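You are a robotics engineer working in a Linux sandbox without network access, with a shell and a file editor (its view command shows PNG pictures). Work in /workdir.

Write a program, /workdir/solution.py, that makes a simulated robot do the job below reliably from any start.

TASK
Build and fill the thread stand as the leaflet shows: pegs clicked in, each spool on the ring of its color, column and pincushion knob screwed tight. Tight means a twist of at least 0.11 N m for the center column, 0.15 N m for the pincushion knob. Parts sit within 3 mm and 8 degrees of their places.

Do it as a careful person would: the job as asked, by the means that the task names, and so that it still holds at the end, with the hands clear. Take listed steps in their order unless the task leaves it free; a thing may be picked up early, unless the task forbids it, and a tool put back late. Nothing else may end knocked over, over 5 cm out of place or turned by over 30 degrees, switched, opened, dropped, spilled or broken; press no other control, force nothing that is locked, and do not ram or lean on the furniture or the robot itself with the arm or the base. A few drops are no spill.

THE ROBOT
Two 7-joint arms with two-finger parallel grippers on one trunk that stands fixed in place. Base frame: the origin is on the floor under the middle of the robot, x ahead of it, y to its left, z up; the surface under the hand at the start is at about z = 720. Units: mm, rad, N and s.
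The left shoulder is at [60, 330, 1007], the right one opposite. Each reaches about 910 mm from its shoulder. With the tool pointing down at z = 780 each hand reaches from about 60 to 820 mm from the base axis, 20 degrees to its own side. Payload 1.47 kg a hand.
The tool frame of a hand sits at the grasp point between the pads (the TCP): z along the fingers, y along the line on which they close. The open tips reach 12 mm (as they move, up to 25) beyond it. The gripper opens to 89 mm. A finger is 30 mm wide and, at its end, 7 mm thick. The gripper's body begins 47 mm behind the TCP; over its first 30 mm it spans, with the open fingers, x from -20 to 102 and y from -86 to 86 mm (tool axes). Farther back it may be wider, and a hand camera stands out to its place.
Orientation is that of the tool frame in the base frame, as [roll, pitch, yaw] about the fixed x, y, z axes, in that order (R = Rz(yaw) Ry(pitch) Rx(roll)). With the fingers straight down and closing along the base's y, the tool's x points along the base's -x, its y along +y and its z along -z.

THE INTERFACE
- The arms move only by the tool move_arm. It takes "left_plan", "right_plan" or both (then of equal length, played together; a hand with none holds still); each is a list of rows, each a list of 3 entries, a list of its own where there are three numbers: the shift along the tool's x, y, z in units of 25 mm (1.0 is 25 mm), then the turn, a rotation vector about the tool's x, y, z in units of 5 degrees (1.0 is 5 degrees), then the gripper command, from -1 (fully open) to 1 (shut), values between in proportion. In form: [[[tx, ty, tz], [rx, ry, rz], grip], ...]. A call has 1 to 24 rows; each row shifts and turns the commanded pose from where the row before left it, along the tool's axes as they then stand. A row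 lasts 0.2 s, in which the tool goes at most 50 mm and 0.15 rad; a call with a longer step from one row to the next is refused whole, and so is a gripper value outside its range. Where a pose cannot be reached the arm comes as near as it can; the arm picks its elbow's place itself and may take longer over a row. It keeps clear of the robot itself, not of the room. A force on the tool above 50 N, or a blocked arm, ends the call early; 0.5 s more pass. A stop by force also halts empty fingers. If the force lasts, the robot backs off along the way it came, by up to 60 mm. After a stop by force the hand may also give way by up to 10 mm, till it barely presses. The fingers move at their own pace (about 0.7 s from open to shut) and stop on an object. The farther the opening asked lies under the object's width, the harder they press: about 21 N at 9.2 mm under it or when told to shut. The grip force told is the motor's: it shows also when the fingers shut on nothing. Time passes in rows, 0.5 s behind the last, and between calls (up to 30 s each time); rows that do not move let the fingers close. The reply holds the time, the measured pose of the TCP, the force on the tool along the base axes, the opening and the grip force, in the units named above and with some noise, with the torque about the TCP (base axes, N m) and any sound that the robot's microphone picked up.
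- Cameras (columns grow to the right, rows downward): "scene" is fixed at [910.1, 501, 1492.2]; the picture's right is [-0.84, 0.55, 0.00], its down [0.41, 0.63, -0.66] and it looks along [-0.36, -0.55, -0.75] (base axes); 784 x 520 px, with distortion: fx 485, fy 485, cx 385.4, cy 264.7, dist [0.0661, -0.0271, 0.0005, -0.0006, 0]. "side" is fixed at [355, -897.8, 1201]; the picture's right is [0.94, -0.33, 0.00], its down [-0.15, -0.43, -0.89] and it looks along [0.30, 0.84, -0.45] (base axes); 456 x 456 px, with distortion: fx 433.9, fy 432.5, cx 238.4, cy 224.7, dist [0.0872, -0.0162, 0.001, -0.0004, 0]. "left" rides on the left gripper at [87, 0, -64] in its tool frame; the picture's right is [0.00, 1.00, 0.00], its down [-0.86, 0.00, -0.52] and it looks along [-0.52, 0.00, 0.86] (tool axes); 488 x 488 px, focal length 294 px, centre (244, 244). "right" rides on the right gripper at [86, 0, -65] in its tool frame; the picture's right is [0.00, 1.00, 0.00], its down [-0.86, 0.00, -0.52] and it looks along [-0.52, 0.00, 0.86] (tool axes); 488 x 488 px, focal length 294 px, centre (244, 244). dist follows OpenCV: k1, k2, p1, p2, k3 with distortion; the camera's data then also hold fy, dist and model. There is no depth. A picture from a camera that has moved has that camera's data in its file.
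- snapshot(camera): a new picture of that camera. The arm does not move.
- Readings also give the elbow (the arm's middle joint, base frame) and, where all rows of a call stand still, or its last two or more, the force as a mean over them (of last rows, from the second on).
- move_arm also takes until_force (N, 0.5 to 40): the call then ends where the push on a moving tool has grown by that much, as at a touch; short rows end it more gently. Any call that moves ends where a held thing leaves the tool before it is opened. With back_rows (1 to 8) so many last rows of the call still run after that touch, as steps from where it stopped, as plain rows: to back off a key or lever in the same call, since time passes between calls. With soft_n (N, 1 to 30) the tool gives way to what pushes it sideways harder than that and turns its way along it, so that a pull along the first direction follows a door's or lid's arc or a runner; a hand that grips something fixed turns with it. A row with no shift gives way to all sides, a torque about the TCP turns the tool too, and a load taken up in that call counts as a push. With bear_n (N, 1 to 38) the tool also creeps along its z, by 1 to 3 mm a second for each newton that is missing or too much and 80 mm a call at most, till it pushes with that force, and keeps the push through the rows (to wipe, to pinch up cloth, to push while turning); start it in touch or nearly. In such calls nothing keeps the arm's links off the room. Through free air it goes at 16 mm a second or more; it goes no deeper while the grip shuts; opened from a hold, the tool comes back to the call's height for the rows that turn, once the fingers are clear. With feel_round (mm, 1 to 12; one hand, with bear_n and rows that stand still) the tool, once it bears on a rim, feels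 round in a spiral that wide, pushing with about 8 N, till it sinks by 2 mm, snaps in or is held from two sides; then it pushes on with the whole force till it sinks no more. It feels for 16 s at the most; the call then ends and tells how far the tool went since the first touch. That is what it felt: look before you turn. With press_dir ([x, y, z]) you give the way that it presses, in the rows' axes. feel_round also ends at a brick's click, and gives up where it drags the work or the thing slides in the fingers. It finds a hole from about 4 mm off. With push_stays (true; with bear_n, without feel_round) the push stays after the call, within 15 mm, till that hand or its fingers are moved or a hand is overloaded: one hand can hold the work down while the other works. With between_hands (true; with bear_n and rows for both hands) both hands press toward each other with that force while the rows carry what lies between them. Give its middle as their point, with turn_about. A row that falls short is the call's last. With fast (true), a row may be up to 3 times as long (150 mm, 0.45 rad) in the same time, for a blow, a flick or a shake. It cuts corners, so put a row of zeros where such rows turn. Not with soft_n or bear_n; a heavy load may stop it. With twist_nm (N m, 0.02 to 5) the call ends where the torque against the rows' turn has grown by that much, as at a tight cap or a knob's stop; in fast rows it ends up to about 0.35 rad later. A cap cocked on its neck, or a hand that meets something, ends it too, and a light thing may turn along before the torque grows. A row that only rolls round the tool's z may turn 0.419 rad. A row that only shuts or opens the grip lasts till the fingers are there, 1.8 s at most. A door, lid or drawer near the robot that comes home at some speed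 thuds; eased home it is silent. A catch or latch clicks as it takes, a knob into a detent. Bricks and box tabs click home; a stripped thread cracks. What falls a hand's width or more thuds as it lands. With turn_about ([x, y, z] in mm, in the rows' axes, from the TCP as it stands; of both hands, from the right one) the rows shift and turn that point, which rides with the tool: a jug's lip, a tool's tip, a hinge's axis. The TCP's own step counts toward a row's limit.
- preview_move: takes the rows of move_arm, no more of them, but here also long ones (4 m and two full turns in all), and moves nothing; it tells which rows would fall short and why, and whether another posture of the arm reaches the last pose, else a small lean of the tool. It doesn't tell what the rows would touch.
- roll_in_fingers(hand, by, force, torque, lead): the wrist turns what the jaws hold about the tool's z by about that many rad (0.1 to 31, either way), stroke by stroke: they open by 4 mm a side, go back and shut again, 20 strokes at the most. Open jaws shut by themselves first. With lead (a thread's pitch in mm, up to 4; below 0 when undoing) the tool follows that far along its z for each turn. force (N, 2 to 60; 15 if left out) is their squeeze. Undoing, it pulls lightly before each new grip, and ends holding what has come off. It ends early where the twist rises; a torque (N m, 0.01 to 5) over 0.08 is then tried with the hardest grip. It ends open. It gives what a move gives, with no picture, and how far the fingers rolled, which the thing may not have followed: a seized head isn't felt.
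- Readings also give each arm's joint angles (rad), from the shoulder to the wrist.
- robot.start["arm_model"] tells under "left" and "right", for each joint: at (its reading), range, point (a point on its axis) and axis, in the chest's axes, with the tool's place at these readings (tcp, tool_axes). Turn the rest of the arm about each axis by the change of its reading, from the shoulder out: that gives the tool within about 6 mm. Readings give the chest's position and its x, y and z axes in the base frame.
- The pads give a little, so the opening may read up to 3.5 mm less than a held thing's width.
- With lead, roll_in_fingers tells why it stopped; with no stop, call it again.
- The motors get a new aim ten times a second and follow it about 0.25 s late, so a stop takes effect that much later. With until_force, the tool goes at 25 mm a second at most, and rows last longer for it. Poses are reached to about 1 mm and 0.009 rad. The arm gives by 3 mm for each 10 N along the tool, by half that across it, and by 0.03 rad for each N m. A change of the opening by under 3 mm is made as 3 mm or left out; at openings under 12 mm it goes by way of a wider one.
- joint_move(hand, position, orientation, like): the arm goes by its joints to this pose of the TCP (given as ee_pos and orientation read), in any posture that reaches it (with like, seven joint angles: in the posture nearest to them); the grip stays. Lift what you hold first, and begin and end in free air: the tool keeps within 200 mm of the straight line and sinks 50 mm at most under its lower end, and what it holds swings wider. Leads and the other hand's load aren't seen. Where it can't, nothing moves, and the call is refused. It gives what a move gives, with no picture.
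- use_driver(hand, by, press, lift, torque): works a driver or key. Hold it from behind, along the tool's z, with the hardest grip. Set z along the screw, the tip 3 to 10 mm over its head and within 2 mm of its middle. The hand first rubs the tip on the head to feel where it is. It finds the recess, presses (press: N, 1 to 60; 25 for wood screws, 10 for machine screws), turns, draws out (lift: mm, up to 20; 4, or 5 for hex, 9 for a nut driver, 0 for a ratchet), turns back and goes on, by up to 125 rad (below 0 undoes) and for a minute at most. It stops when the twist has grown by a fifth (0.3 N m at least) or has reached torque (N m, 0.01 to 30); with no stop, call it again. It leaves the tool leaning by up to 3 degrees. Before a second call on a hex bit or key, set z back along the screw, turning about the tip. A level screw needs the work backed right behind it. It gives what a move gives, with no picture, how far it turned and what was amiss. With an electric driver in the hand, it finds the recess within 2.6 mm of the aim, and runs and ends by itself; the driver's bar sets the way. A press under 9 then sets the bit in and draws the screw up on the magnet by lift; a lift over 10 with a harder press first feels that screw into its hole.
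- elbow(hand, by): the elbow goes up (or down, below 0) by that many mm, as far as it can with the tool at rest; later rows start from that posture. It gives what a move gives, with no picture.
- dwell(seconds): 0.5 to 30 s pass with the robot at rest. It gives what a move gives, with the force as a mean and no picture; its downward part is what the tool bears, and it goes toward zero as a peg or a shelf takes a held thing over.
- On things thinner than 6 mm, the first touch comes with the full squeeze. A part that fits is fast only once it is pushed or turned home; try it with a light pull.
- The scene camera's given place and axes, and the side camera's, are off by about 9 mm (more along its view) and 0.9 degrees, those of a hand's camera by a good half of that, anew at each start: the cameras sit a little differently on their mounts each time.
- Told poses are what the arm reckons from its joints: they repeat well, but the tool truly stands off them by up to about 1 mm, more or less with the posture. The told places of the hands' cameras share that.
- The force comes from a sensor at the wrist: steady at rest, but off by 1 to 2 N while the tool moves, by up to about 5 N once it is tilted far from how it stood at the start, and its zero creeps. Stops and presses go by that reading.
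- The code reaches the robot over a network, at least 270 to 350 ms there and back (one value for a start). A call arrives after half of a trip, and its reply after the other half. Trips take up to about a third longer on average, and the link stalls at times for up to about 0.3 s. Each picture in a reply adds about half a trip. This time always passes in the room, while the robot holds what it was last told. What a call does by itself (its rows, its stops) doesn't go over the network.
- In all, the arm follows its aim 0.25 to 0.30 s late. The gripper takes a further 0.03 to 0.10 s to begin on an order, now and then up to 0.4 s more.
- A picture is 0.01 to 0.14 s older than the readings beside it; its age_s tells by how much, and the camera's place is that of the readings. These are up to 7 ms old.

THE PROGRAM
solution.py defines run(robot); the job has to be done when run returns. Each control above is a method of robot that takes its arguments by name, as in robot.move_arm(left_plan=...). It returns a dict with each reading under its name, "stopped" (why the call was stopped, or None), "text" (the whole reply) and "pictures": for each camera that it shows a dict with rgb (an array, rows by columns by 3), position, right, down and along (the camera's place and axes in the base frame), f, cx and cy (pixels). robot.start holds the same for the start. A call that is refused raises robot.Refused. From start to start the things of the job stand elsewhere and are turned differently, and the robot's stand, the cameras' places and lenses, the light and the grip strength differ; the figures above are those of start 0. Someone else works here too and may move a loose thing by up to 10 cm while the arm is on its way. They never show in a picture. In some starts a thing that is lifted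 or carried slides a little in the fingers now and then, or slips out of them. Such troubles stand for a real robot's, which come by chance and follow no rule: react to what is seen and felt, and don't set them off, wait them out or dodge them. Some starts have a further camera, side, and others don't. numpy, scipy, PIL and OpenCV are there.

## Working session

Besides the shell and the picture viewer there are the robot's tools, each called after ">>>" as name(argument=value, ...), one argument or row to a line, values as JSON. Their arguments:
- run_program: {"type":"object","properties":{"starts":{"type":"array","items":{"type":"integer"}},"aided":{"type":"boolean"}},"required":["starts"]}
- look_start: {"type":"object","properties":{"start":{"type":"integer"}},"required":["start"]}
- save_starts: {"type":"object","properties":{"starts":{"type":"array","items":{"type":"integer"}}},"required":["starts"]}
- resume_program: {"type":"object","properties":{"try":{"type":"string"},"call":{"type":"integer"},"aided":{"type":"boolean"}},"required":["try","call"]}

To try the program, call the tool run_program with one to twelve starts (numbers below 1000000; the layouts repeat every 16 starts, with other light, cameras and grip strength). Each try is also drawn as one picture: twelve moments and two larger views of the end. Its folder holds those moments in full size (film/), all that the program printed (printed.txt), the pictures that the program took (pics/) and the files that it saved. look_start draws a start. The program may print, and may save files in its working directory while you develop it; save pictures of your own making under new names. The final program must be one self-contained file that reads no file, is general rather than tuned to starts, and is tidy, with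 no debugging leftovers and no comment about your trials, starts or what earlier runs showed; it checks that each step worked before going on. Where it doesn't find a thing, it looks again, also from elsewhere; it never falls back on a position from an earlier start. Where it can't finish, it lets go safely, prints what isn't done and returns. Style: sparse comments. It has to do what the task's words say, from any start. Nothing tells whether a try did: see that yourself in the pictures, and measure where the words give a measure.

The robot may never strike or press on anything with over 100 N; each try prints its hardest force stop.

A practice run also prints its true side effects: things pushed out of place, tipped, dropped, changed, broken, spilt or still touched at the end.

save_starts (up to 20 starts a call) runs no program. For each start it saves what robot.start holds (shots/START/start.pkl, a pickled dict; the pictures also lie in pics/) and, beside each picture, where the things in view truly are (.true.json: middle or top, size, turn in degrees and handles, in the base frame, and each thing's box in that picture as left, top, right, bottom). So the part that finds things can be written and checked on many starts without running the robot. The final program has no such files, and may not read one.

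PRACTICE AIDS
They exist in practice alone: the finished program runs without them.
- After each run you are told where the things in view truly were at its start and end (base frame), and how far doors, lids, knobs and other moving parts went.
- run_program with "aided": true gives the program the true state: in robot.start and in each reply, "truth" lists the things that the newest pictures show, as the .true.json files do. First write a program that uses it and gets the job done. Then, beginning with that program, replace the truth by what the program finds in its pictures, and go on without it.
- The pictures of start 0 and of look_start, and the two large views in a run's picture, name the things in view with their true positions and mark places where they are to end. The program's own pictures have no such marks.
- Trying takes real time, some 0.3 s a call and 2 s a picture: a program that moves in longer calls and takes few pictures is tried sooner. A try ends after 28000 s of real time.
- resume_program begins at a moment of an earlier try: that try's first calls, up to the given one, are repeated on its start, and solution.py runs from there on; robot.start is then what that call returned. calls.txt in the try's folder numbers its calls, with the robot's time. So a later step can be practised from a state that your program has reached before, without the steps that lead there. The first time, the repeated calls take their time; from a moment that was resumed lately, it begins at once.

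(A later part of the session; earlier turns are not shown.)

```bash
cd /workdir; cat src/g_job.py | sed -n 1,420p
```

```text
# ---------------------------------------------------------------- handling loose parts

EASY_POSTURE = [0.3, 0.0, -0.2, 2.0, 0.0, 1.1]
SMALL_PITCHES = [[0], [-5, 5], [-10, 10], [-15, 15], [-21, 21]]
WIDE_PITCHES = [[-28, 28, -36, 36], [-45, 45, 55, 62, 70, 78], [85]]
LYING_PITCHES = [[-90, 90], [-78, 78, -102, 102], [-65, 65, -115, 115], [-50, 50, -130, 130]]
PROBE_RADII = [1.3, 2.3, 1.8]


class Handler:
    """Finds parts, picks them up and sets them down, with one arm at work at a time."""

    def __init__(self, robot):
        self.robot = robot
        self.arms = [Arm(robot, "right"), Arm(robot, "left")]
        self.world = self.plan = None

    # ---- moving about

    @staticmethod
    def home(arm):
        return arm.facing([500, 560 * arm.side, 920], 1.5)

    def park(self, arm):
        if np.linalg.norm(arm.pose.p - self.home(arm).p) > 30:
            self.travel(arm, self.home(arm))

    def make_way(self, arm):
        for other in self.arms:
            if other is not arm:
                self.park(other)

    def take_up_posture(self, arm, pose):
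        angles = Rotation.from_matrix(pose.R).as_euler("xyz")
        try:
            arm.read(self.robot.joint_move(hand=arm.name, position=pose.p.tolist(), orientation=angles.tolist(),
                                           like=EASY_POSTURE + [arm.winding(pose) - 3.0]))
        except self.robot.Refused:
            log("joint_move refused")  # dbg
            arm.go(pose)

    def untangle(self, arm):
        """Goes up and home, into a posture that leaves all joints room."""
        log("untangle", arm.joints)  # dbg
        arm.move(arm.drawn_in(arm.aim.shifted(UP * max(975 - arm.aim.p[2], 0))))
        self.take_up_posture(arm, self.home(arm))

    def travel(self, arm, goal, opening=None):
        for _ in range(2):
            held = arm.held and arm.held.model
            waypoints = route(arm, Room(self.world, arm.held), arm.aim, goal, max(arm.width, opening or 0), held, arm.hold)
            if arm.move(*waypoints, opening=opening, rest=1):
                return
            if arm.reply["stopped"]:
                break
            self.untangle(arm)
        raise Setback(f"the {arm.name} arm didn't get there")

    # ---- looking

    @staticmethod
    def survey_poses(arm, turn):
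        spots = [(470, 430), (660, 400), (660, 110), (470, 110)]
        if turn % 2:
            return [arm.drawn_in(arm.facing([x + 30, (y - 60) * arm.side, 950], 1.7)) for x, y in spots]
        return [arm.facing([x, y * arm.side, 985], 0.35, -0.15 * (x > 600)) for x, y in spots]

    def get_bearings(self):
        """Calibrates both hands on the base and maps the table."""
        for arm in self.arms:
            self.take_up_posture(arm, self.survey_poses(arm, 0)[0])
        seen, base = [], None
        for arm in self.arms:
            for turn in range(3):
                shots = []
                for pose in self.survey_poses(arm, turn):
                    arm.go(pose, opening=FULL_OPEN, rest=1)
                    shots.append(arm.snapshot())
                arm.white = mat_shade([picture["rgb"] for picture, _ in shots])
                views = [View(*shot, arm.mount, arm.white) for shot in shots if arm.white is not None]
                for view in views: log_view(arm, view)  # dbg
                result = self.calibrate(arm, views)
                if result:
                    break
            else:
                raise Trouble("the base isn't to be seen")
            arm.mount, found = result
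            shift = (base or found).p - found.p
            arm.align(shift if np.linalg.norm(shift) < 6 else shift * UP)
            base = found.shifted(arm.lens_offset)
            log("mount", arm.mount.round(4), found.p.round(2), found.yaw, arm.lens_offset.round(2), arm.offset.round(2))  # dbg
            for view in views:
                view.told = view.told.shifted(arm.lens_offset)
                view.correct(arm.mount)
            seen += views
            arm.go(self.home(arm))
        world = self.world = World(base, seen)
        world.holders = [pose for pose, _ in world.search(RACKED_PEG, seen, world.things(), 6)]
        world.parts = [Part(PEG, pose) for pose in world.holders + [None] * (6 - len(world.holders))]
        world.parts += [Part(model) for model in [*SPOOLS.values(), KNOB, COLUMN, TIER] + [BOBBIN] * 4]
        self.find_missing(seen)

    @staticmethod
    def calibrate(arm, views):
        """Looks at the base from several sides, then feels its height with the fingertips."""
        z = TABLE_GUESS + MAT_THICKNESS
        sights = [spot_rings(view, z + BASE_HEIGHT) for view in views]
        base, rings = max(sights, key=lambda sight: len(sight[1]), default=(None, {}))
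        if not rings:
            return None
        views = list(views)
        for distance, winding, pitch in [(190, 0.35, -0.3), (230, 1.0, 0), (190, 1.7, 0), (200, 2.4, 0.1),
                                         (190, 3.1, 0.35)]:
            pose = arm.facing(base.p, winding, pitch)
            pose = pose.shifted(BASE_HEIGHT * UP - pose.R @ (LENS + distance * CAMERA.axis))
            arm.go(arm.drawn_in(pose.shifted(UP * max(base.p[2] + 115 - pose.p[2], 0))), rest=1)
            views.append(arm.look())
        result, high = calibrate(views, z, felt=False), arm.aim.p[2] + 70
        if result:
            base, tip = result[1], BASE_HEIGHT + tip_reach(0)
            over = arm.facing(base.p + (tip + 9) * UP, np.pi / 2)
            over = over.shifted(-36 * heading(arm.bearing(over)))
            arm.go(over.shifted(40 * UP), opening=0)
            z = arm.feel(over, over.p[2] - 16, 4.5) - tip + np.mean(arm.lens_gaps, 0)[2]
            log("felt", round(z, 2), base.p.round(2), result[0].round(4))  # dbg
            result = calibrate(views, z, felt=True) if abs(z - base.p[2]) < 5 else None
        arm.go(arm.drawn_in(arm.aim.shifted(UP * (high - arm.aim.p[2]))), opening=FULL_OPEN)
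        return result

    def find_missing(self, views, near=None):
        for model in dict.fromkeys(part.model for part in self.world.parts if part.pose is None):
            missing = [part for part in self.world.parts if part.pose is None and part.model is model]
            found = self.world.search(model, views, self.world.things(), len(missing), near)
            for part, (pose, _) in zip(missing, found):
                part.pose, part.inspected = pose, False
                log("found", part.name, pose(model.middle).round(1), round(np.degrees(pose.tilt)), round(_, 2))  # dbg

    def survey(self, turn):
        views = []
        for arm in self.arms:
            self.make_way(arm)
            for pose in self.survey_poses(arm, turn):
                self.travel(arm, pose, FULL_OPEN)
                views.append(arm.look())
        self.find_missing(views)

    def look_at(self, arm, point, like, earlier=(), opening=None, distance=125):
        """A view of the point with the tool turned much like the given pose, from a side not seen from yet."""
        room, held = Room(self.world, arm.held).around(point, 450), arm.held and arm.held.model
        width = max(arm.width if opening is None else opening, 0)
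        sights = [unit(view.camera.p - point) for view in earlier]
        others = [thing for thing in self.world.things(arm.held) if np.linalg.norm(thing[1].local(point)[:2]) > 5]
        options = []
        for turn, pitch, x, back in itertools.product((0, 0.6, -0.6, 1.3, -1.3, 2.2, -2.2), (0, 0.25, -0.25, 0.5, -0.5),
                                                      (75, 45, 15), (0, 35, 80)):
            R = rot(UP * turn) @ like.R @ rot([0, pitch, 0])
            pose = Pose(point - R @ [x, 0, LENS[2] + distance + back], R)
            sight = unit(pose(LENS) - point)
            cost = 0.5 * abs(turn) + 1.5 * abs(pitch) + back / 100 + 1.5 * between(sight, UP) * (not sights)
            cost += sum(5 * max(0.55 - between(sight, other), 0) for other in sights)
            if R[2, 2] < -0.6 and sight[2] > 0.6 and arm.reaches(pose) and (x > 40 or not held):
                options.append((cost, pose))
        for _, pose in sorted(options, key=lambda option: option[0]):
            if room.clearance(pose, width, held, arm.hold) > 9 and not any(
                    model.hides(at.local(point[None]), at.local(pose(LENS)))[0] for model, at in others):
                self.travel(arm, pose, opening)
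                return arm.look()
        raise Setback("there is no place to look from")

    def look_for(self, part, arm, spot):
        """Searches round the spot for a part that has gone astray."""
        part.pose, views = None, []
        point = np.r_[spot[:2], self.world.ground(spot) + 10]
        like = arm.facing(point, np.clip(arm.winding(arm.pose), 0.8, 5))
        for _ in range(2):
            views.append(self.look_at(arm, point, like, views, FULL_OPEN, 200))
        self.find_missing(views, point)

    def measure(self, part, views):
        """Updates a loose part from close views, the newest last. False if it isn't near where it was."""
        model, others, holder = part.model, self.world.things(part), self.world.holder_of(part.pose)
        if model is PEG and holder:
            others = [thing for thing in others if thing[1] is not holder]
            pose, score = track(RACKED_PEG, part.pose, views, [5, 5, 0.3, 0.006, 0.006, 0.1], others, grid(5))
        else:
            pose, score = self.world.settle(model, part.pose, views, others)
            if model is KNOB or score < 0.45:
                pose, score = max([(pose, score)] + self.world.search(model, views, others, 1, part.centre, 5),
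                                  key=lambda hit: hit[1])
        newest = match(model, pose, views[-1:], others=others)[0]
        log("measure", part.name, pose(model.middle).round(1), "moved", (pose(model.middle) - part.centre).round(1), "tilt", round(np.degrees(pose.tilt), 1), round(score, 2), round(newest, 2))  # dbg
        if not convincing(model, pose, min(score, newest) + 0.05):
            return False
        part.pose, part.inspected = pose, True
        return True

    # ---- picking up

    def ways(self, part, goal, depth):
        """Plans that take the part to the goal, then plans that bring it where it is easier to take."""
        model, world = part.model, self.world
        if min(pose.tilt for pose in either_way_up(part)) < (0.05 if part.inspected else 0.12):
            pitches = SMALL_PITCHES[:1 if model in (COLUMN, KNOB) else 4 if model.height < 30 else 5]
            yield from ((plan, True) for plan in plans(self.arms, world, part, [goal], pitches, 12, depth + 5))
        spots = free_spots(world, part, self.arms, goal.p)
        stands = world.empty_holders() if model is PEG else [standing(spot, part.pose.yaw) for spot in spots]
        yield from ((plan, False) for plan in plans(self.arms, world, part, stands, SMALL_PITCHES + WIDE_PITCHES, 10))
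        if part.pose.tilt > 0.5:
            lying = rest_poses(model)[1:]
            rests = [pose.shifted(spot) for spot in spots[:2] for pose in lying[::max(len(lying) // 6, 1)]]
            yield from ((plan, False) for plan in plans(self.arms, world, part, rests, LYING_PITCHES, 7))

    def choose(self, parts, goal, depth):
        for part in parts:
            for plan, final in self.ways(part, goal, depth):
                arm = plan.arm
                self.make_way(arm)
                if abs(arm.joints[2]) > 1.3:
                    self.untangle(arm)
                log("plan", part.name, arm.name, "final" * final, "pitch", round(np.degrees(plan.grasp.pitch)), "w", plan.grasp.zone.width, "depth", round(plan.grasp.depth, 1), "open", plan.opening, arm.coords(plan.pick).round(1), arm.coords(plan.place).round(1))  # dbg
                if arm.could(plan.pick.shifted(60 * UP), plan.pick, plan.place.shifted(30 * UP), plan.place):
                    self.plan = plan
                    return part, final
        raise Trouble(f"there is no way to take the {parts[0].name}")

    def pick(self, part, final):
        plan = self.plan
        arm, zone = plan.arm, plan.grasp.zone
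        part.pose = plan.start
        point = part.pose(UP * zone.height)
        like = plan.pick if plan.pick.axis[2] < -0.8 else plan.pick.turned(0.5 * swing(plan.pick.axis, -UP), point)
        earlier, part.views = part.views, ()
        views = [*earlier, self.look_at(arm, point, like, earlier, max(plan.opening, 60))]
        self.follow(part, views)
        dip = ((plan.pick(UP * tip_reach(zone.width)) - part.pose(part.model.hull)) @ plan.pick.axis).max()
        self.travel(arm, plan.pick.shifted(-plan.pick.axis * min(dip + 12, 45)))
        self.follow(part, views + [arm.look()], final)
        arm.go(plan.pick.shifted(-plan.pick.axis * min(dip + 6, 40)), opening=plan.opening, rest=2)
        if not arm.move(plan.pick, until_force=6):
            log("early touch", arm.pose.local(plan.pick.p).round(1))  # dbg
            if np.linalg.norm(arm.pose.p - plan.pick.p) > 2.5:
                self.give_up_pick(part)
            arm.go(arm.pose.shifted(-1.5 * arm.pose.axis))
        arm.grip(0)
        log("gripped", arm.width, arm.pose.local(part.pose(UP * zone.height)).round(1))  # dbg
        if not self.holding():
            self.give_up_pick(part)
        hold = arm.pose.inverse() @ part.pose
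        gripped = hold(UP * zone.height)
        arm.hold = hold.turned(swing(hold.axis, unit(hold.axis * [1, 0, 1])), gripped).shifted([0, -gripped[1], 0])
        arm.held, part.misses = part, ()
        spindle = part.pose.local(Room(self.world, part).points)
        lift = 8 + spindle[(np.hypot(*spindle[:, :2].T) < 5) & (spindle[:, 2] < 70), 2].max(initial=16)
        arm.move(arm.aim.shifted(UP * lift), shift=12)
        if not self.holding():
            raise Setback(f"the {part.name} slipped out")

    def follow(self, part, views, upright=False):
        """Fits the pick to where the views show the part."""
        plan, model = self.plan, part.model
        if not self.measure(part, views):
            spot, part.pose = part.centre, None
            self.find_missing(views[-1:], spot)
            if part.pose is None:
                self.look_for(part, plan.arm, spot)
            raise Setback(f"the {part.name} wasn't where it had been seen")
        moved = np.linalg.norm(part.centre - plan.start(model.middle))
        if between(part.pose.axis, plan.start.axis) > 0.07 or moved > 12 or upright and part.pose.tilt > 0.05:
            part.views = tuple(views[-3:]) if moved < 6 else ()
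            raise Setback(f"the {part.name} lay otherwise than it had seemed")
        frame = plan.start if model is TIER else part.pose
        spin = (frame.inverse() @ plan.pick @ plan.grasp.tool(0).inverse()).yaw
        plan.start, plan.pick = part.pose, part.pose @ plan.grasp.tool(spin)
        lacking = 0.9 - Room(self.world, part).headroom(plan.pick, plan.grasp.zone.width)
        plan.pick = plan.pick.shifted(-plan.pick.axis * max(lacking, 0))

    def give_up_pick(self, part):
        part.misses += (self.plan.pick,)
        self.let_go(self.plan.opening, -40 * self.plan.pick.axis)
        raise Setback(f"the fingers missed the {part.name}")

    def holding(self):
        return 0.7 * self.plan.grasp.zone.width < self.plan.arm.width < self.plan.grasp.zone.width + 3

    def check_hold(self, view=None):
        """Checks that the part is still held. The view shows whether it has slid, but for a peg, which it hides."""
        arm = self.plan.arm
        if not self.holding():
            raise Setback(f"the {arm.held.name} slipped out")
        if view is None or arm.held.model is PEG:
            return
        model, views = arm.held.model, [view.from_tool()]
        still = refine(model, arm.hold, views, [0.4, 0.15, 0.4, 0.003, 0.006, 0.02])
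        slides = (np.arange(2, 26)[:, None, None] * (-UP @ arm.pose.R * [1, 0, 1]) + grid(1)).reshape(-1, 3)
        slid, score = track(model, arm.hold, views, [1, 0.2, 2, 0.003, 0.06, 0.02], (), slides)
        log("in hand", (still.p - arm.hold.p).round(1), (still.axis - arm.hold.axis).round(3), match(model, still, views).round(2), "slid", (slid.p - arm.hold.p).round(1), (slid.axis - arm.hold.axis).round(2), round(score, 2))  # dbg
        far = np.linalg.norm(slid(model.middle) - still(model.middle)) > 2 or between(slid.axis, still.axis) > 0.07
        arm.hold = slid if far and score > max(match(model, still, views)[0] + 0.15, 0.5) else still

    # ---- setting down

    def placing(self, goal, place):
        """The tool pose near the given one that puts the held part at the goal."""
        arm = self.plan.arm
        held = place @ arm.hold
        place = place.turned(swing(held.axis, goal.axis), held.p)
        if arm.held.model is TIER:
            place = place.turned(UP * wrap(goal.yaw - held.yaw, np.pi / 2), held.p)
        return place.shifted(goal.p - held.p)

    def let_go(self, opening, way):
        arm = self.plan.arm
        arm.grip(opening)
        arm.held = arm.hold = None
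        arm.move(arm.aim.shifted(way), shift=20, rest=1)

    def set_down(self, goal, place):
        arm, zone = self.plan.arm, self.plan.grasp.zone
        part = arm.held
        depth = HOLDER.height if part.model is PEG and goal.tilt < 0.5 else 0
        self.travel(arm, self.placing(goal, place).shifted((depth + 22) * UP))
        self.check_hold(arm.look())
        place = self.placing(goal, place)
        over = place.shifted((depth + 6) * UP)
        if not depth:
            arm.go(over, rest=1)
            arm.sink(over, place.p[2] - 6)
        elif not any(arm.probe(over, place.p[2] - 6, place.p[2] + depth, 5, radius, 0) for radius in PROBE_RADII):
            raise Setback("the peg doesn't go into its holder")
        log("set down", (arm.pose.p - place.p).round(1))  # dbg
        part.pose = goal.shifted((arm.pose.p - place.p) * [1, 1, 0])
        self.let_go(release_opening(zone) + 4, 40 * UP)

    def free_hand(self):
        """Puts back what a setback has left in the hand, or looks for it if it has fallen."""
        arm = self.plan and self.plan.arm
        if arm and arm.held:
            arm.move(rest=3)
            if self.holding():
                self.set_down(self.plan.start, self.plan.pick)
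            else:
                part, spot = arm.held, arm.pose(arm.hold(arm.held.model.middle))
                part.pose = None
                self.let_go(self.plan.opening, 20 * UP)
                self.look_for(part, arm, spot)


# ---------------------------------------------------------------- building the stand

TWIST = 0.21
THREADED = (COLUMN, KNOB)
LEVEL = [4, 4, 0.1, 1e-4, 1e-4, 0.1]
KNOB_GRASP_HEIGHT = 136.0


@dataclass(eq=False)
class Seat:
    """Where a part belongs: a pose on the base or the tier, which it reaches by sliding down over some depth."""
    name: str
    model: Model
    offset: Pose
    depth: float
    carrier: object = None
    part: Part = None


def leaflet_steps():
    shoulder = BASE_HEIGHT + COLUMN_SHOULDER
    rod = COLUMN.height - COLUMN_SHOULDER
    tier = Seat("bobbin tier", TIER, standing(UP * shoulder, np.radians(15)), rod)
    return [
        Seat("center column", COLUMN, standing(UP * BASE_HEIGHT), STUD_TOP - BASE_HEIGHT),
        *[Seat(f"peg at {color}", PEG, standing(at - UP * PEG_DEPTH), PEG_DEPTH) for color, at in RINGS.items()],
        *[Seat(f"{color} spool", SPOOLS[color], standing(at), PEG.height - PEG_DEPTH) for color, at in RINGS.items()],
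        tier,
        *[Seat(f"bobbin {i + 1}", BOBBIN, standing(at), PIN_TOP - DISC, tier) for i, at in enumerate(PINS)],
        Seat("pincushion knob", KNOB, standing(UP * HUB_TOP), rod - HUB_TOP, tier),
    ]


class Builder(Handler):
    """Brings each part to its seat and makes it fast there."""

    def seat_pose(self, seat):
        return (seat.carrier.part.pose if seat.carrier else self.world.base) @ seat.offset

    def locate(self, model, pose, views, reach):
        """The pose of the base or the tier, which may have been pushed or turned; None if the views don't show it."""
        arm = self.plan.arm
        others = [thing for thing in self.world.things(arm.held) if thing[1] is not pose]
        others += [(arm.held.model, arm.pose @ arm.hold)] if arm.held else []
        found, score = track(model, pose, views, LEVEL, others, grid(3))
        for radius, enough in ((6, 0.55), (reach, 0.35)):
            if score < enough:
                wider = track(model, pose, views, LEVEL, others, grid(radius, 1 + radius / 60), np.arange(-0.5, 0.5, 0.04))
                log("wider", radius, round(score, 2), round(wider[1], 2))  # dbg
                found, score = max((found, score), wider, key=lambda hit: hit[1])
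        log("carrier", model.kind, found.p.round(1), round(np.degrees(found.yaw), 1), round(score, 2))  # dbg
        return standing([*found.p[:2], pose.p[2]], found.yaw) if score > 0.3 else None

    def measure_base(self, views):
        pose = self.locate(BASE, self.world.base, views, 105)
        if pose:
            self.world.move_base(pose)
        return bool(pose)

    def measure_tier(self, tier, views):
        pose = self.locate(TIER, tier.pose, views, 12)
        if pose:
            tier.pose = pose
            for part in self.world.parts:
                if part.seat and part.seat.carrier:
                    part.pose = self.seat_pose(part.seat)
        return bool(pose)

    def measure_carrier(self, seat, views):
        if not seat.carrier:
            return self.measure_base(views)
        tier = seat.carrier.part
        return self.measure_tier(tier, views) or self.measure_base(views) and self.measure_tier(tier, views)
```

```bash
cd /workdir; cat src/g_job.py | sed -n 420,640p; cat src/z_dbg.py
```

```text
        return self.measure_tier(tier, views) or self.measure_base(views) and self.measure_tier(tier, views)

    def aim_at(self, seat, winding):
        plan = self.plan
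        plan.goal = self.seat_pose(seat)
        room = Room(self.world, plan.arm.held).around(plan.goal.p)
        plan.place = best_place(plan.arm, room, seat.model, plan.goal, plan.grasp, winding, seat.depth + 5)[1]
        if plan.place is None:
            raise Setback("the stand has moved out of this grasp's reach")

    def line_up(self, seat):
        """Brings the held part just over the mouth of its seat."""
        plan, mouth = self.plan, UP * seat.depth
        arm, views = plan.arm, []
        if seat.model in THREADED:
            self.aim_at(seat, 3 + 1.7 * arm.side)
        for _ in range(3):
            views.append(self.look_at(arm, self.seat_pose(seat)(mouth), plan.place, views))
            if self.measure_carrier(seat, views[-1:]):
                break
        else:
            raise Setback("the stand isn't where it was")
        views = views[-1:]
        if np.linalg.norm(self.seat_pose(seat).p - plan.goal.p) > 8:
            self.aim_at(seat, arm.winding(plan.place))
        self.check_hold(views[0])
        self.travel(arm, self.placing(self.seat_pose(seat), plan.place).shifted(mouth + 11 * UP))
        self.check_hold()
        if not self.measure_carrier(seat, views + [arm.look()]):
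            raise Setback("the stand has moved")
        plan.goal = self.seat_pose(seat)
        plan.place = self.placing(plan.goal, plan.place)
        if seat.model in THREADED and (between(plan.place.axis, -UP) > 0.04 or abs(arm.hold.p[0]) > 3.5):
            raise Setback(f"the {seat.name} sits askew in the fingers")

    def slide_on(self, seat, radius):
        """Lowers the held part into its seat, feeling for the way in; False if there was none."""
        arm, place, model = self.plan.arm, self.plan.place, seat.model
        over, floor, mouth = place.shifted((seat.depth + 5) * UP), place.p[2] - 3, place.p[2] + seat.depth
        if model is KNOB:
            # The knob drops only a little way onto the rod, so the rod's tip is felt first, beside the hole.
            tip = arm.feel(over.shifted(6 * over.R[:, 1] + 3 * UP), floor, 3)
            log("tip", round(tip - mouth, 1))  # dbg
            mouth, over = max(tip, mouth - 1), over.shifted(UP * max(tip - mouth, 0))
            arm.go(arm.aim.shifted(5 * UP))
        drop = {KNOB: 1.8, PEG: 2.5}.get(model, 3.5)
        entered = arm.probe(over, floor, mouth, drop, radius, 0 if model is BOBBIN else 4.5)
        if entered and model not in (*THREADED, PEG):
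            for force in (0, 4.5, 4.5):
                if arm.pose.p[2] > place.p[2] + 2.5:
                    arm.sink(arm.pose, floor)
                    arm.push(force, arm.pose.p)
                    arm.ease()
            entered = arm.pose.p[2] < place.p[2] + seat.depth / 2
        log("at", (arm.pose.p - place.p).round(1), round(arm.load, 1))  # dbg
        if not entered:
            if abs(mouth - arm.pose.p[2]) < 20:
                arm.hold = arm.hold.shifted((place.p[2] + seat.depth - arm.pose.p[2]) * UP @ arm.pose.R)
            arm.go(arm.aim.shifted(UP * (max(mouth - arm.pose.p[2], 0) + 12)))
        return entered

    def screw(self, seat):
        """Turns the part on in strokes, pressing the base onto the mat so that it doesn't turn along."""
        plan, snug = self.plan, False
        arm, grasp = plan.arm, np.r_[plan.goal.p[:2], plan.place.p[2] + 2]
        axis = arm.pose(arm.hold.p)
        for _ in range(18):
            arm.push(6 if snug else 4.5, arm.pose.p)
            if snug and self.tighten():
                return
            snug = not arm.screw_stroke(axis, 0.06)
            arm.ease()
            arm.grip(release_opening(plan.grasp.zone))
            arm.wind_back()
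            arm.move(tool_pose([*grasp, arm.coords(arm.aim)[3], 0, 0]), rest=1)
            dev_peek(self, seat)  # dbg
            arm.tare()
            arm.grip(0)
            axis = arm.aim.p
            if not self.holding():
                raise Setback(f"the {seat.name} has come off")
        raise Trouble(f"the {seat.name} doesn't come tight")

    def tighten(self):
        arm = self.plan.arm
        for _ in range(7):
            if arm.twist > TWIST - 0.015:
                break
            arm.roll(np.clip((TWIST - arm.twist) / 0.7, 0.04, 0.2), 0.07)
        log("twist", round(arm.twist, 2), round(arm.load, 1))  # dbg
        return arm.twist > TWIST - 0.035

    def draw_near(self):
        """Slides the base a little toward the shoulder if the knob's seat would be out of easy reach."""
        arm = self.plan.arm
        excess = arm.stretch(arm.facing(self.world.base.p + KNOB_GRASP_HEIGHT * UP, 1.5)) - MAX_STRETCH + 4
        if excess > 0:
            shift = -excess * heading(arm.bearing(arm.pose))
            arm.move(arm.aim.shifted(shift), shift=3, rest=1)
            self.world.move_base(self.world.base.shifted(shift))

    def press_in(self, top):
        """Presses on a peg's top with the shut fingers; True if it clicks or is down already."""
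        arm, clicks = self.plan.arm, self.plan.arm.clicks
        over = arm.aim.shifted(top + 16 * UP - arm.aim(UP * tip_reach(0)))
        arm.go(over, opening=0, rest=3)
        excess = arm.feel(over, over.p[2] - 20, 26) - over.p[2] + 16
        log("pressed", round(excess, 1), arm.clicks - clicks)  # dbg
        arm.go(over.shifted(12 * UP), opening=30, rest=2)
        return arm.clicks > clicks or -2.5 < excess < 1

    def seated(self, part, seat):
        """Looks whether the part sits in its seat, from a second and third side if in doubt."""
        arm, model = self.plan.arm, seat.model
        views = [arm.look()]
        for more in (True, True, False):
            self.measure_carrier(seat, views)
            goal = self.seat_pose(seat)
            part.pose, score = track(model, goal, views, [0.5, 0.5, 2, 0.005, 0.005, 0.1], self.world.things(part),
                                     np.arange(-1, seat.depth + 3)[:, None] * UP)
            turn = wrap(part.pose.yaw - goal.yaw) * (model is TIER)
            log("placed", seat.name, (part.pose.p - goal.p).round(1), round(np.degrees(turn), 1), round(score, 2))  # dbg
            x, y, z = part.pose.p - goal.p
            if score > 0.3 and np.hypot(x, y) < 2.5 and z < (2.5 if model in THREADED else 4.5) and abs(turn) < 0.09:
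                return True
            if more:
                with suppress(Setback):
                    views.append(self.look_at(arm, goal(UP * max(model.height, seat.depth)), arm.aim, views, 60))
        return False

    def fit(self, part, seat):
        plan, model = self.plan, seat.model
        arm, clicks = plan.arm, plan.arm.clicks
        for radius in PROBE_RADII:
            self.line_up(seat)
            if self.slide_on(seat, radius):
                break
        else:
            raise Setback(f"the {part.name} doesn't go on")
        if model in THREADED:
            arm.held, part.pose = None, plan.goal
            self.screw(seat)
        elif model is PEG and arm.clicks == clicks:
            arm.push(11, plan.place.p)
            log("pushed", (arm.pose.p - plan.place.p).round(1), round(arm.load, 1), arm.clicks - clicks)  # dbg
        arm.ease()
        if model is COLUMN:
            self.draw_near()
        part.pose = self.seat_pose(seat)
        top = part.pose(UP * model.height)
        self.let_go(release_opening(plan.grasp.zone), UP * (top - arm.pose(UP * tip_reach(arm.width)) + 25))
        if not (arm.clicks > clicks or self.press_in(top) if model is PEG else self.seated(part, seat)):
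            if model in THREADED:
                raise Trouble(f"the {seat.name} is tight, but not down")
            self.look_for(part, arm, top)
            raise Setback(f"the {part.name} isn't in its place")
        part.pose, part.seat, seat.part = self.seat_pose(seat), seat, part

    def candidates(self, seat):
        """The loose parts that suit the seat, the handiest first."""
        loose = [part for part in self.world.parts if part.model is seat.model and not part.seat]
        for turn in range(1, 4):
            if any(part.pose for part in loose):
                side = (self.seat_pose(seat).p - self.world.base.p)[1]
                offsets = {part: (part.centre - self.world.base.p)[1] for part in loose if part.pose}
                return sorted(offsets, key=lambda part: (len(part.misses), offsets[part] * side < 0, abs(offsets[part])))
            self.survey(turn)
        raise Trouble(f"no {loose[0].name} is to be found")

    def fill(self, seat):
        for _ in range(12):
            try:
                self.free_hand()
                part, final = self.choose(self.candidates(seat), self.seat_pose(seat), seat.depth)
                self.pick(part, final)
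                if final:
                    self.fit(part, seat)
                    return
                self.set_down(self.plan.goal, self.plan.place)
            except Setback as setback:
                print(f"{seat.name}: {setback}")
                log("SETBACK", setback)  # dbg
        raise Trouble("it failed too often")

    def clear_hands(self):
        for arm in self.arms:
            try:
                self.free_hand()
                arm.grip(max(arm.width + 6, 13))
                self.park(arm) if self.world else arm.go(self.home(arm))
            except Setback as setback:
                print(setback)


def run(robot):
    builder, seats = Builder(robot), leaflet_steps()
    try:
        builder.get_bearings()
        for seat in seats:
            log("=====", seat.name)  # dbg
            if dev_skip(seat): continue  # dbg
            builder.fill(seat)
    except (Trouble, Setback, robot.Refused) as trouble:
        print(f"Stopped: {trouble}.")
        log_error()  # dbg
    except Exception: log_error()  # dbg
    builder.clear_hands()
    undone = [seat.name for seat in seats if not seat.part]
    print("Not done: " + ", ".join(undone) if undone else "The thread stand is built and filled.")
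import time as _time, pickle as _pickle, traceback as _tb
_T0=_time.time(); _S={'n':0,'clock':0,'calls':0}
np.set_printoptions(suppress=True,linewidth=250)
def log(*a):
    with open('log.txt','a') as f: print('[%4d %5.0f]'%(_time.time()-_T0,_S['clock']),*a,file=f)
def log_error():
    log(_tb.format_exc()); print(_tb.format_exc()[-120:])
def log_reply(arm,r):
    _S['clock']=r['clock']; h=arm.name
    extra=[l for l in r['text'].split('\n') if not l.startswith(('clock','left_','right_','chest','left joints','right joints'))]
    log('    .',h[0],arm.pose.p.round(1),arm.coords(arm.pose)[3:].round(2),'F',np.array(r[h+'_ft_force']),'T',r[h+'_wrist_torque'][2],'w',arm.width,r[h+'_grip_force'],'q',np.round(r[h+'_joint angles'],1)[[2,6]],*(['|',' | '.join(extra).replace('the force on the tool changed by as much as was asked','TOUCH').replace("; the commanded pose now lies on the row's line, as far along as the tool got",'')] if extra else []))
def log_view(arm,v):
    _S['n']+=1
    d=dict(jpg=cv2.imencode('.png',v.rgb)[1],f=v.f,cx=v.centre[0],cy=v.centre[1],position=v.told.p,right=v.told.R[:,0],down=v.told.R[:,1],along=v.told.R[:,2],tool=(v.tool.p,v.tool.R),width=v.width,mount=arm.mount,white=arm.white,hand=arm.name)
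    if _S.get('job') and _S['job'].world:
        w=_S['job'].world; d['world']=dict(base=(w.base.p,w.base.R),parts=[(p.name,p.pose and (p.pose.p,p.pose.R),p.seat and p.seat.name,p is arm.held) for p in w.parts],hold=arm.hold and (arm.hold.p,arm.hold.R),holders=[(p.p,p.R) for p in w.holders],mat=(w.mat.p,w.mat.R,w.mat_size),leaflet=w.leaflet and (w.leaflet.p,w.leaflet.R,w.leaflet_width))
    _pickle.dump(d,open('v%03d.pkl'%_S['n'],'wb')); log('  view',_S['n'],arm.name)
_init=Handler.__init__
def _init2(self,robot): _S['job']=self; _init(self,robot)
Handler.__init__=_init2
def dev_skip(seat): return ONLY is not None and not any(k in seat.name for k in ONLY)

import os as _os
START=int(_os.getcwd().rsplit('start',1)[1]) if 'start' in _os.getcwd() else -1
def dev_peek(job,seat):
    log('peek'); v=[job.plan.arm.look()]; job.locate(BASE,job.world.base,v,6); seat.carrier and job.locate(TIER,seat.carrier.part.pose,v,6)

FAULTS={}
_travel=Handler.travel
def _travel2(self,arm,goal,opening=None):
    todo=FAULTS.get(START,[])
    f=arm.held and next((f for f in todo if f[0]==arm.held.name),None)
    if f:
        todo.remove(f)
        if f[1]=='slide': log('FAULT slide',f[2]); arm.hold=arm.hold.shifted(f[2]*UP@arm.pose.R)
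        if f[1]=='drop':
            way=route(arm,Room(self.world,arm.held),arm.aim,goal,arm.width,arm.held.model,arm.hold); poses=arm.steps(arm.aim,way,15)
            stop=poses[int(f[2]*(len(poses)-1))]; n=int(f[2]*(len(poses)-1))
            arm.move(*poses[1:n+1][::3],stop); log('FAULT drop at',arm.pose.p.round()); arm.move(opening=arm.width+12,rest=3); arm.grip(0)
            raise Setback('injected drop')
    return _travel(self,arm,goal,opening)
Handler.travel=_travel2
```

```bash
cd /workdir; cat src/e_arm.py src/f_plan.py
```

```text
# ---------------------------------------------------------------- the arms

FULL_OPEN = 89.0
WRIST_BACK, WRIST_OFFSET, MAX_STRETCH, FULL_STRETCH = 247.0, 76.0, 639.0, 646.0
ROW_SHIFT, ROW_TURN, MAX_ROWS = 47.0, 0.145, 24
STROKE, LEAD = 4.7, 1.0
SAG, SPREAD = 0.9, 0.3  # mm that the outstretched arm gives upward and outward for each newton of push


class Setback(Exception):
    """Something didn't work out, but can be tried again."""


class Trouble(Exception):
    """The job can't go on."""


def tool_pose(coords):
    """Coords are the TCP's place, its yaw, and its lean about the base's x and y."""
    return Pose(np.array(coords[:3], float), rot([*coords[4:], 0]) @ rot(UP * coords[3]) @ DOWN)


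def row(start, end, opening):
    turn = Rotation.from_matrix(start.R.T @ end.R).as_rotvec(degrees=True)
    return [(start.local(end.p) / 25).tolist(), (turn / 5).tolist(), float(np.clip(1 - 2 * opening / FULL_OPEN, -1, 1))]


class Arm:
    def __init__(self, robot, name):
        self.robot, self.name, self.side = robot, name, 1 if name == "left" else -1
        self.shoulder = np.array(robot.start["chest position"]) + [60, 330 * self.side, 0]
        self.opening = FULL_OPEN
        self.mount, self.white = np.zeros(6), None
        self.offset, self.lens_offset, self.lens_gaps = np.zeros(3), np.zeros(3), []
        self.held = self.hold = None
        self.clicks = 0
        self.read(robot.start)
        self.tare()

    def read(self, reply, trust=0.0):
        """Takes in the readings. Trust is the weight of the reckoned aim against the measured pose."""
        self.reply = reply
        self.pose = Pose(reply[f"{self.name}_ee_pos"] + self.offset,
                         Rotation.from_euler("xyz", reply[f"{self.name}_orientation"]).as_matrix())
        self.width = reply[f"{self.name}_gripper_width"]
        self.joints = reply[f"{self.name}_joint angles"]
        self.strain = np.array([reply[f"{self.name}_ft_force"][2], reply[f"{self.name}_wrist_torque"][2]])
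        self.clicks += bool(re.search("heard:.*(snap|click)", reply.get("text", "")))
        if trust:
            miss = Rotation.from_matrix(self.aim.R @ self.pose.R.T).as_rotvec()
            self.aim = Pose(self.pose.p + np.clip(trust * (self.aim.p - self.pose.p), -0.7, 0.7),
                            rot(trust * miss) @ self.pose.R)
        else:
            self.aim = self.pose
        log_reply(self, reply)  # dbg

    def align(self, shift):
        """Shifts the camera's told places, and the readings of the TCP into agreement with them."""
        self.lens_offset, self.offset = shift, shift + np.mean(self.lens_gaps, 0)
        self.pose, self.aim = self.pose.shifted(self.offset), self.aim.shifted(self.offset)

    def tare(self):
        self.zero = self.strain

    @property
    def load(self):
        return (self.strain - self.zero)[0]

    @property
    def twist(self):
        return (self.strain - self.zero)[1]

    def wrist(self, pose):
        return pose.p - WRIST_BACK * pose.axis - self.shoulder

    def bearing(self, pose):
        x, y, _ = self.wrist(pose)
        return np.arctan2(y, x)

    def winding(self, pose):
        """How far the last joint is turned from its end stop, at which the camera faces the shoulder."""
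        x = rot(swing(pose.axis, -UP)) @ pose.R[:, 0]
        return (self.side * (np.arctan2(-x[1], -x[0]) - self.bearing(pose)) + 0.1) % (2 * np.pi) - 0.1

    def coords(self, pose):
        return np.r_[pose.p, self.bearing(pose) + self.side * self.winding(pose), swing(-UP, pose.axis)[:2]]

    def stretch(self, pose):
        wrist = self.wrist(pose)
        along = wrist @ pose.axis
        return np.hypot(along, np.linalg.norm(wrist - along * pose.axis) - WRIST_OFFSET)

    def reaches(self, pose, limit=MAX_STRETCH):
        margin = 0.25 + 0.5 * between(pose.axis, -UP)
        return (self.stretch(pose) < limit and np.linalg.norm(self.wrist(pose)[:2]) > 270
                and margin < self.winding(pose) < 5.9 - margin)

    def drawn_in(self, pose):
        while self.stretch(pose) > MAX_STRETCH - 2:
            pose = pose.shifted(-3 * heading(self.bearing(pose)))
        return pose

    def facing(self, point, winding, pitch=0.0):
        """The tool pointing down at a place, with its camera tipped up by the pitch."""
        x, y, _ = np.array(point, float) - self.shoulder
        pose = tool_pose([*point, np.arctan2(y, x) + self.side * winding, 0, 0])
        return pose @ Pose(np.zeros(3), rot([0, pitch, 0]))

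    def steps(self, start, waypoints, shift=ROW_SHIFT, turn=ROW_TURN):
        poses = [start]
        for goal in waypoints:
            a, b = self.coords(poses[-1]), self.coords(goal)
            angle = abs(b[3] - a[3]) + np.linalg.norm((b - a)[4:]) + 1e-6
            count = max(np.linalg.norm((b - a)[:3]) / shift, angle / turn)
            poses += [tool_pose(c) for c in np.linspace(a, b, int(np.ceil(count)) + 1)[1:]]
        return poses

    def move(self, *waypoints, opening=None, shift=ROW_SHIFT, rest=0, **options):
        """Goes through the waypoints; False if a touch or a limit ended that early."""
        self.opening = self.opening if opening is None else opening
        poses = self.steps(self.aim, waypoints, shift)
        poses += poses[-1:] * rest
        for i in range(0, len(poses) - 1, MAX_ROWS):
            piece = poses[i:i + MAX_ROWS + 1]
            plan = [row(a, b, self.opening) for a, b in zip(piece, piece[1:])]
            reply = self.robot.move_arm(**{f"{self.name}_plan": plan}, **options)
            arrived = not reply["stopped"] and "out of reach" not in reply["text"]
            self.aim = piece[-1]
            self.read(reply, 0.7 * (arrived and "bear_n" not in options))
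            if not arrived:
                return False
        return True

    def go(self, *waypoints, **options):
        if not self.move(*waypoints, **options):
            raise Setback(f"the {self.name} arm didn't get there")

    def grip(self, opening):
        self.move(opening=opening, rest=1)

    def sink(self, over, z, pace=3.0):
        """Comes in under a pose, then goes straight down to a height or till it touches."""
        self.aim = self.pose
        self.move(over.shifted(-2 * UP), over.shifted(UP * (z - over.p[2])), until_force=3, shift=pace)

    def feel(self, over, z, force):
        """The height at which the tool is held up under a pose."""
        self.go(over, rest=1)
        self.tare()
        self.sink(over, z)
        self.push(force, over.p)
        height = self.pose.p[2]
        self.ease()
        return height

    def probe(self, over, floor, mouth, drop, radius, force):
        """Feels for a hole under a pose and at six spots round it; True once the tool has dropped below the mouth."""
        self.go(over, rest=1)
        self.tare()
        for aside in [np.zeros(3)] + [radius * heading(i * np.pi / 3) for i in range(6)]:
            if aside.any():
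                raised = self.aim.shifted(3.5 * UP)
                over = over.shifted(UP * (raised.p[2] - over.p[2]))
                self.go(raised, over.shifted(aside), rest=1)
            self.sink(over.shifted(aside), floor)
            if self.pose.p[2] > mouth - drop - 1:
                self.push(force, over.p + aside)
            log("probe", (self.pose.p - over.p)[:2].round(1), round(self.pose.p[2] - mouth, 1), round(self.load, 1))  # dbg
            height = self.pose.p[2]
            self.ease()
            if height < mouth - drop:
                return True
            mouth = max(height, mouth - 0.4)
        return False

    def push(self, force, over):
        """Presses down till something clicks or the force is reached, and keeps the tool over the spot."""
        clicks, floor = self.clicks, self.pose.p[2] - 8
        for _ in range(4 + int(force / 3)):
            more = min(force - self.load, 4.5)
            if more < 1 or self.clicks > clicks or self.pose.p[2] < floor:
                break
            inward = -0.7 * SPREAD * more * heading(self.bearing(self.pose))
            self.move(self.aim.shifted(inward - SAG * more * UP + 0.7 * (over - self.pose.p) * [1, 1, 0]), rest=1)

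    def ease(self):
        """Takes the push off."""
        if self.load > 2:
            self.move(self.aim.shifted(self.load * (SAG * UP + 0.7 * SPREAD * heading(self.bearing(self.pose)))), rest=1)

    def roll(self, angle, pace=0.4):
        """Turns about the tool's own axis."""
        count = int(np.ceil(abs(angle) / pace))
        plan = [row(self.aim, self.aim @ standing([0, 0, 0], angle / count), self.opening) for _ in range(count)]
        if plan:
            self.read(self.robot.move_arm(**{f"{self.name}_plan": plan}))

    def wind_back(self):
        self.roll(self.side * self.joints[6] - STROKE / 2)

    def screw_stroke(self, axis, twist):
        """Turns clockwise about an upright axis, following the thread; False if the twist rose first."""
        angles = np.arange(0, self.side * self.joints[6] + STROKE / 2, 0.14)[1:]
        return self.move(*[self.aim.turned(-UP * angle, axis).shifted(-UP * LEAD * angle / (2 * np.pi))
                           for angle in angles], twist_nm=twist)

    def could(self, *waypoints):
        poses = self.steps(self.aim, waypoints, 2000, 1.5)[:MAX_ROWS + 1]
        plan = [row(a, b, self.opening) for a, b in zip(poses, poses[1:])]
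        try:
            text = self.robot.preview_move(**{f"{self.name}_plan": plan})["text"]
        except self.robot.Refused:
            return True
        log("preview", text)  # dbg
        return "fall short" not in text

    def snapshot(self):
        picture = self.robot.snapshot(camera=self.name)["pictures"][self.name]
        self.lens_gaps.append(picture["position"] - self.pose(LENS) + self.offset)
        return {**picture, "position": picture["position"] + self.lens_offset}, self.width

    def look(self):
        view = View(*self.snapshot(), self.mount, self.white)
        log_view(self, view)  # dbg
        return view
# ---------------------------------------------------------------- grasps and paths

@dataclass
class Zone:
    """A stretch of a part's axis that the pads can hold, and where along it and how deep they best do so."""
    low: float
    high: float
    width: float
    height: float
    depth: float


ZONES = {
    "column": [Zone(27, 66, 24, 52, 12), Zone(68, 93, 6, 84, 8)],
    "peg": [Zone(20, 66, 7, 54, 9)],
    "spool": [Zone(0, 44, 30, 32, 12)],
    "tier": [Zone(DISC, HUB_TOP, 23.8, 12, 4.2)],
    "bobbin": [Zone(0, 11.5, 20.6, 6, 4.2)],
    "knob": [Zone(17, 27, 42.6, 22, 10)],
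}
SPINS = np.radians(np.arange(0, 360, 10))
BETWEEN_PINS = np.radians([45, 135, 225, 315])


@dataclass
class Grasp:
    zone: Zone
    pitch: float
    depth: float

    def tool(self, spin):
        """The tool's pose in the part's frame."""
        R = rot(UP * spin) @ DOWN @ rot([0, self.pitch, 0])
        # A short part is held near the pads' lower corner, where they reach farthest down its side.
        aside = np.clip(-35 * self.pitch, -7, 7) if self.zone.high - self.zone.low < 15 and abs(self.pitch) < 0.7 else 0
        return Pose(UP * self.zone.height - R @ [aside, 0, tip_reach(self.zone.width) - self.depth], R)

    def contact(self):
        """The length of the part's axis that lies between the pads."""
        x, _, z = self.tool(0).local(np.arange(self.zone.low, self.zone.high, 0.5)[:, None] * UP).T
        return 0.5 * ((np.abs(x) < 14) & (z < tip_reach(self.zone.width) - min(2, self.zone.width / 7))).sum()


@dataclass
class Plan:
    arm: Arm
    grasp: Grasp
    start: Pose
    pick: Pose
    opening: float
    goal: Pose
    place: Pose


class Room:
    """Tells how much space the gripper has."""

    def __init__(self, world, *left_out):
        self.world = world
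        self.points = np.vstack([pose(model.cloud) for model, pose in world.things(*left_out)] + [world.leaflet_points])

    def around(self, point, radius=330):
        nearby = copy.copy(self)
        nearby.points = self.points[np.linalg.norm(self.points - point, axis=1) < radius]
        return nearby

    def gaps(self, pose, opening, margin=1.0, points=None):
        boxes = np.vstack([finger_boxes(opening)[:4] + np.outer([-1, 1], [margin, margin, 0]),
                           BODY_BOXES + np.array([[-4], [4]])])
        q = pose.local(self.points if points is None else points)
        q[:, 1] = np.abs(q[:, 1])
        q = q[((q > boxes[:, 0].min(0) - 25) & (q < boxes[:, 1].max(0) + 25)).all(1)][:, None]
        outside = np.maximum(np.maximum(boxes[:, 0] - q, q - boxes[:, 1]), 0)
        return np.r_[np.sqrt((outside ** 2).sum(-1).min(1, initial=625)), 25]

    def headroom(self, pose, opening):
        fingers, body = pose(corners(finger_boxes(opening))), pose(corners(BODY_BOXES))
        fingers = np.linspace(fingers[:, :4], fingers[:, 4:], 6)
        return min((fingers[..., 2] - self.world.ground(fingers, 3)).min(), body[..., 2].min() - self.world.mat_z - 8)

    def clearance(self, pose, opening, held=None, hold=None):
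        gap = min(self.gaps(pose, opening).min(), self.headroom(pose, opening))
        if held:
            x, y, z = (pose @ hold).local(self.points).T
            beside, beyond = np.hypot(x, y) - held.radius, np.maximum(-z, z - held.height)
            gap = min(gap, np.hypot(np.maximum(beside, 0), np.maximum(beyond, 0)).min(initial=25),
                      (pose @ hold)(held.cloud)[:, 2].min() - self.world.mat_z)
        return gap

    def crowding(self, pose, opening, shut, ways, own):
        """A cost that grows as things come close to the gripper at and on its ways to the pose; inf at a clash."""
        if min(self.headroom(pose, opening), self.headroom(pose, shut)) < 0.9:
            return np.inf
        cost = 0
        for shift in [np.zeros(3)] + [way * distance for way in ways for distance in (12, 26, 45)]:
            gaps = self.gaps(pose.shifted(shift), opening)
            if gaps.min() < 1 or self.gaps(pose.shifted(shift), opening, 0, own).min() < 0.9:
                return np.inf
            cost = max(cost, np.exp(-gaps.min() / 6) + 0.2 * np.log1p(np.exp(-gaps / 4).sum()))
        return cost


def release_opening(zone):
    return max(zone.width + 7, 13)


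def spins_for(model):
    return BETWEEN_PINS if model is TIER else SPINS


def best_pick(arm, room, part, start, grasp):
    """The cost, tool pose and opening of the best way to take a part with this grasp."""
    best, own = (np.inf, None, None), start(part.model.cloud)
    for spin in spins_for(part.model):
        pose = start @ grasp.tool(spin)
        if pose.axis[2] > -0.45 or not (arm.reaches(pose) and arm.reaches(pose.shifted(20 * UP))):
            continue
        for spare in (14, 9, 6):
            opening = max(grasp.zone.width + spare, 12.5)
            cost = room.crowding(pose, opening, grasp.zone.width, [-pose.axis, UP], own)
            cost += 2 / spare + 0.04 * abs(arm.winding(pose) - 2) + 2 * abs(pose.R[2, 1]) * (start.tilt > 0.5)
            cost += sum(np.linalg.norm(pose(LENS) - miss(LENS)) < 40 for miss in part.misses)
            if cost < best[0]:
                best = cost, pose, opening
    return best


def best_place(arm, room, model, goal, grasp, winding, lift):
    best, own = (np.inf, None), goal(model.cloud)
    limit = FULL_STRETCH if model in (COLUMN, KNOB) else MAX_STRETCH
    for spin in spins_for(model):
        pose = goal @ grasp.tool(spin)
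        if abs(pose.R[2, 1]) < 0.1 and pose.axis[2] < -0.05 and arm.reaches(pose.shifted(lift * UP), limit):
            cost = room.crowding(pose, release_opening(grasp.zone), grasp.zone.width, [UP], own)
            cost += 0.05 * abs(arm.winding(pose) - winding) + max(arm.stretch(pose) - 600, 0) / 200
            if cost < best[0]:
                best = cost, pose
    return best


def either_way_up(part):
    """The poses that the part can be taken to have, as some have two like ends."""
    if part.model.kind in ("spool", "peg", "bobbin"):
        poses = [part.pose, part.pose @ Pose(UP * part.model.height, DOWN)]
        return [pose for pose in poses if pose.tilt < 2]
    return [part.pose]


def plans(arms, world, part, goals, pitches, least_contact, lift=25.0):
    """Ways to carry the part to one of the goals with one grasp, the likeliest first."""
    model, room = part.model, Room(world, part)
    near_start, near_goals = room.around(part.centre), [room.around(goal.p) for goal in goals]
    for group in pitches:
        options = []
        for arm, zone, pitch, start in itertools.product(arms, ZONES[model.kind], group, either_way_up(part)):
            for depth in np.arange(zone.depth, -5, -max(zone.depth / 8, 0.8)):
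                grasp = Grasp(zone, np.radians(pitch), depth)
                if grasp.contact() < min(least_contact, (zone.high - zone.low) * least_contact / 25):
                    break
                pick_cost, pick, opening = best_pick(arm, near_start, part, start, grasp)
                if pick is None:
                    continue
                places = [(*best_place(arm, near, model, goal, grasp, arm.winding(pick), lift), goal)
                          for goal, near in zip(goals, near_goals)]
                cost, place, goal = min(places, default=(0, None, None),
                                        key=lambda option: option[0] + np.linalg.norm(option[2].p - start.p) / 2000)
                if place is not None:
                    cost += pick_cost + 4 / grasp.contact() + 0.7 * (zone is not ZONES[model.kind][0])
                    cost += max(arm.stretch(pick) - 560, 0) / 300
                    options.append((cost, Plan(arm, grasp, start, pick, opening, goal, place)))
                    break
        yield from (plan for _, plan in sorted(options, key=lambda option: option[0]))


def free_spots(world, part, arms, seat):
    """Roomy places on the mat from where a hand can take the part to its seat."""
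    def distances(arm, points):
        return np.linalg.norm((points - arm.shoulder)[..., :2], axis=-1)

    points = Room(world, part).points[::3, :2]
    spots = world.mat(grid(460, 20))
    finishers = [arm for arm in arms if distances(arm, seat) < max(690, min(distances(a, seat) for a in arms) + 1)]
    spots = spots[(world.inside_mat(spots) > part.model.radius + 8)
                  & np.any([distances(arm, spots) < 680 for arm in finishers], 0)]
    space = np.linalg.norm(spots[:, None, :2] - points, axis=-1).min(1) - part.model.radius
    nearest = min(arms, key=lambda arm: distances(arm, part.centre))
    merit = np.minimum(space, 70) - np.abs(spots[:, 1] - seat[1]) / 12 - np.maximum(distances(nearest, spots) - 660, 0)
    chosen = []
    for i in np.argsort(-merit):
        if space[i] > 4 and len(chosen) < 4 and all(np.linalg.norm(spots[i] - spot) > 55 for spot in chosen):
            chosen.append(spots[i])
    return chosen


def route(arm, room, start, goal, opening, held=None, hold=None):
    """Waypoints from the start to the goal that keep clear of things and within reach."""
    ends = [min(room.clearance(pose, opening, held, hold) - 0.5, 14) for pose in (start, goal)]

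    def at(pose, z, back):
        return arm.drawn_in(Pose(np.r_[min(pose.p[0], max(pose.p[0] - back, 520)), pose.p[1], z], pose.R))

    def shortfall(waypoints):
        worst = 0
        for pose in arm.steps(start, waypoints, 18, 0.15)[1:]:
            wanted = min(14, *(gap + 0.15 * np.linalg.norm(pose.p - end.p) for gap, end in zip(ends, (start, goal))))
            worst = max(worst, wanted - room.clearance(pose, opening, held, hold), arm.stretch(pose) - FULL_STRETCH - 1)
            if worst > 15:
                break
        return worst

    top, tried = max(start.p[2], goal.p[2]), []
    options = [[goal]] + [[at(start, top + rise, back), at(goal, top + rise, back), goal]
                          for back in (0, 60, 130) for rise in (0, 30, 65, 110, 160) if top + rise < 1030]
    options += [[at(start, start.p[2] + 30, 0), at(start, z, 130), at(goal, z, 130), at(goal, goal.p[2] + 30, 0), goal]
                for z in (top + 50, 960)]
    for waypoints in options:
        tried.append((shortfall(waypoints), waypoints))
        if tried[-1][0] <= 0:
            break
    log("route", round(min(option[0] for option in tried), 1), len(tried), arm.coords(goal).round(2))  # dbg
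    return min(tried, key=lambda option: option[0])[1]
```

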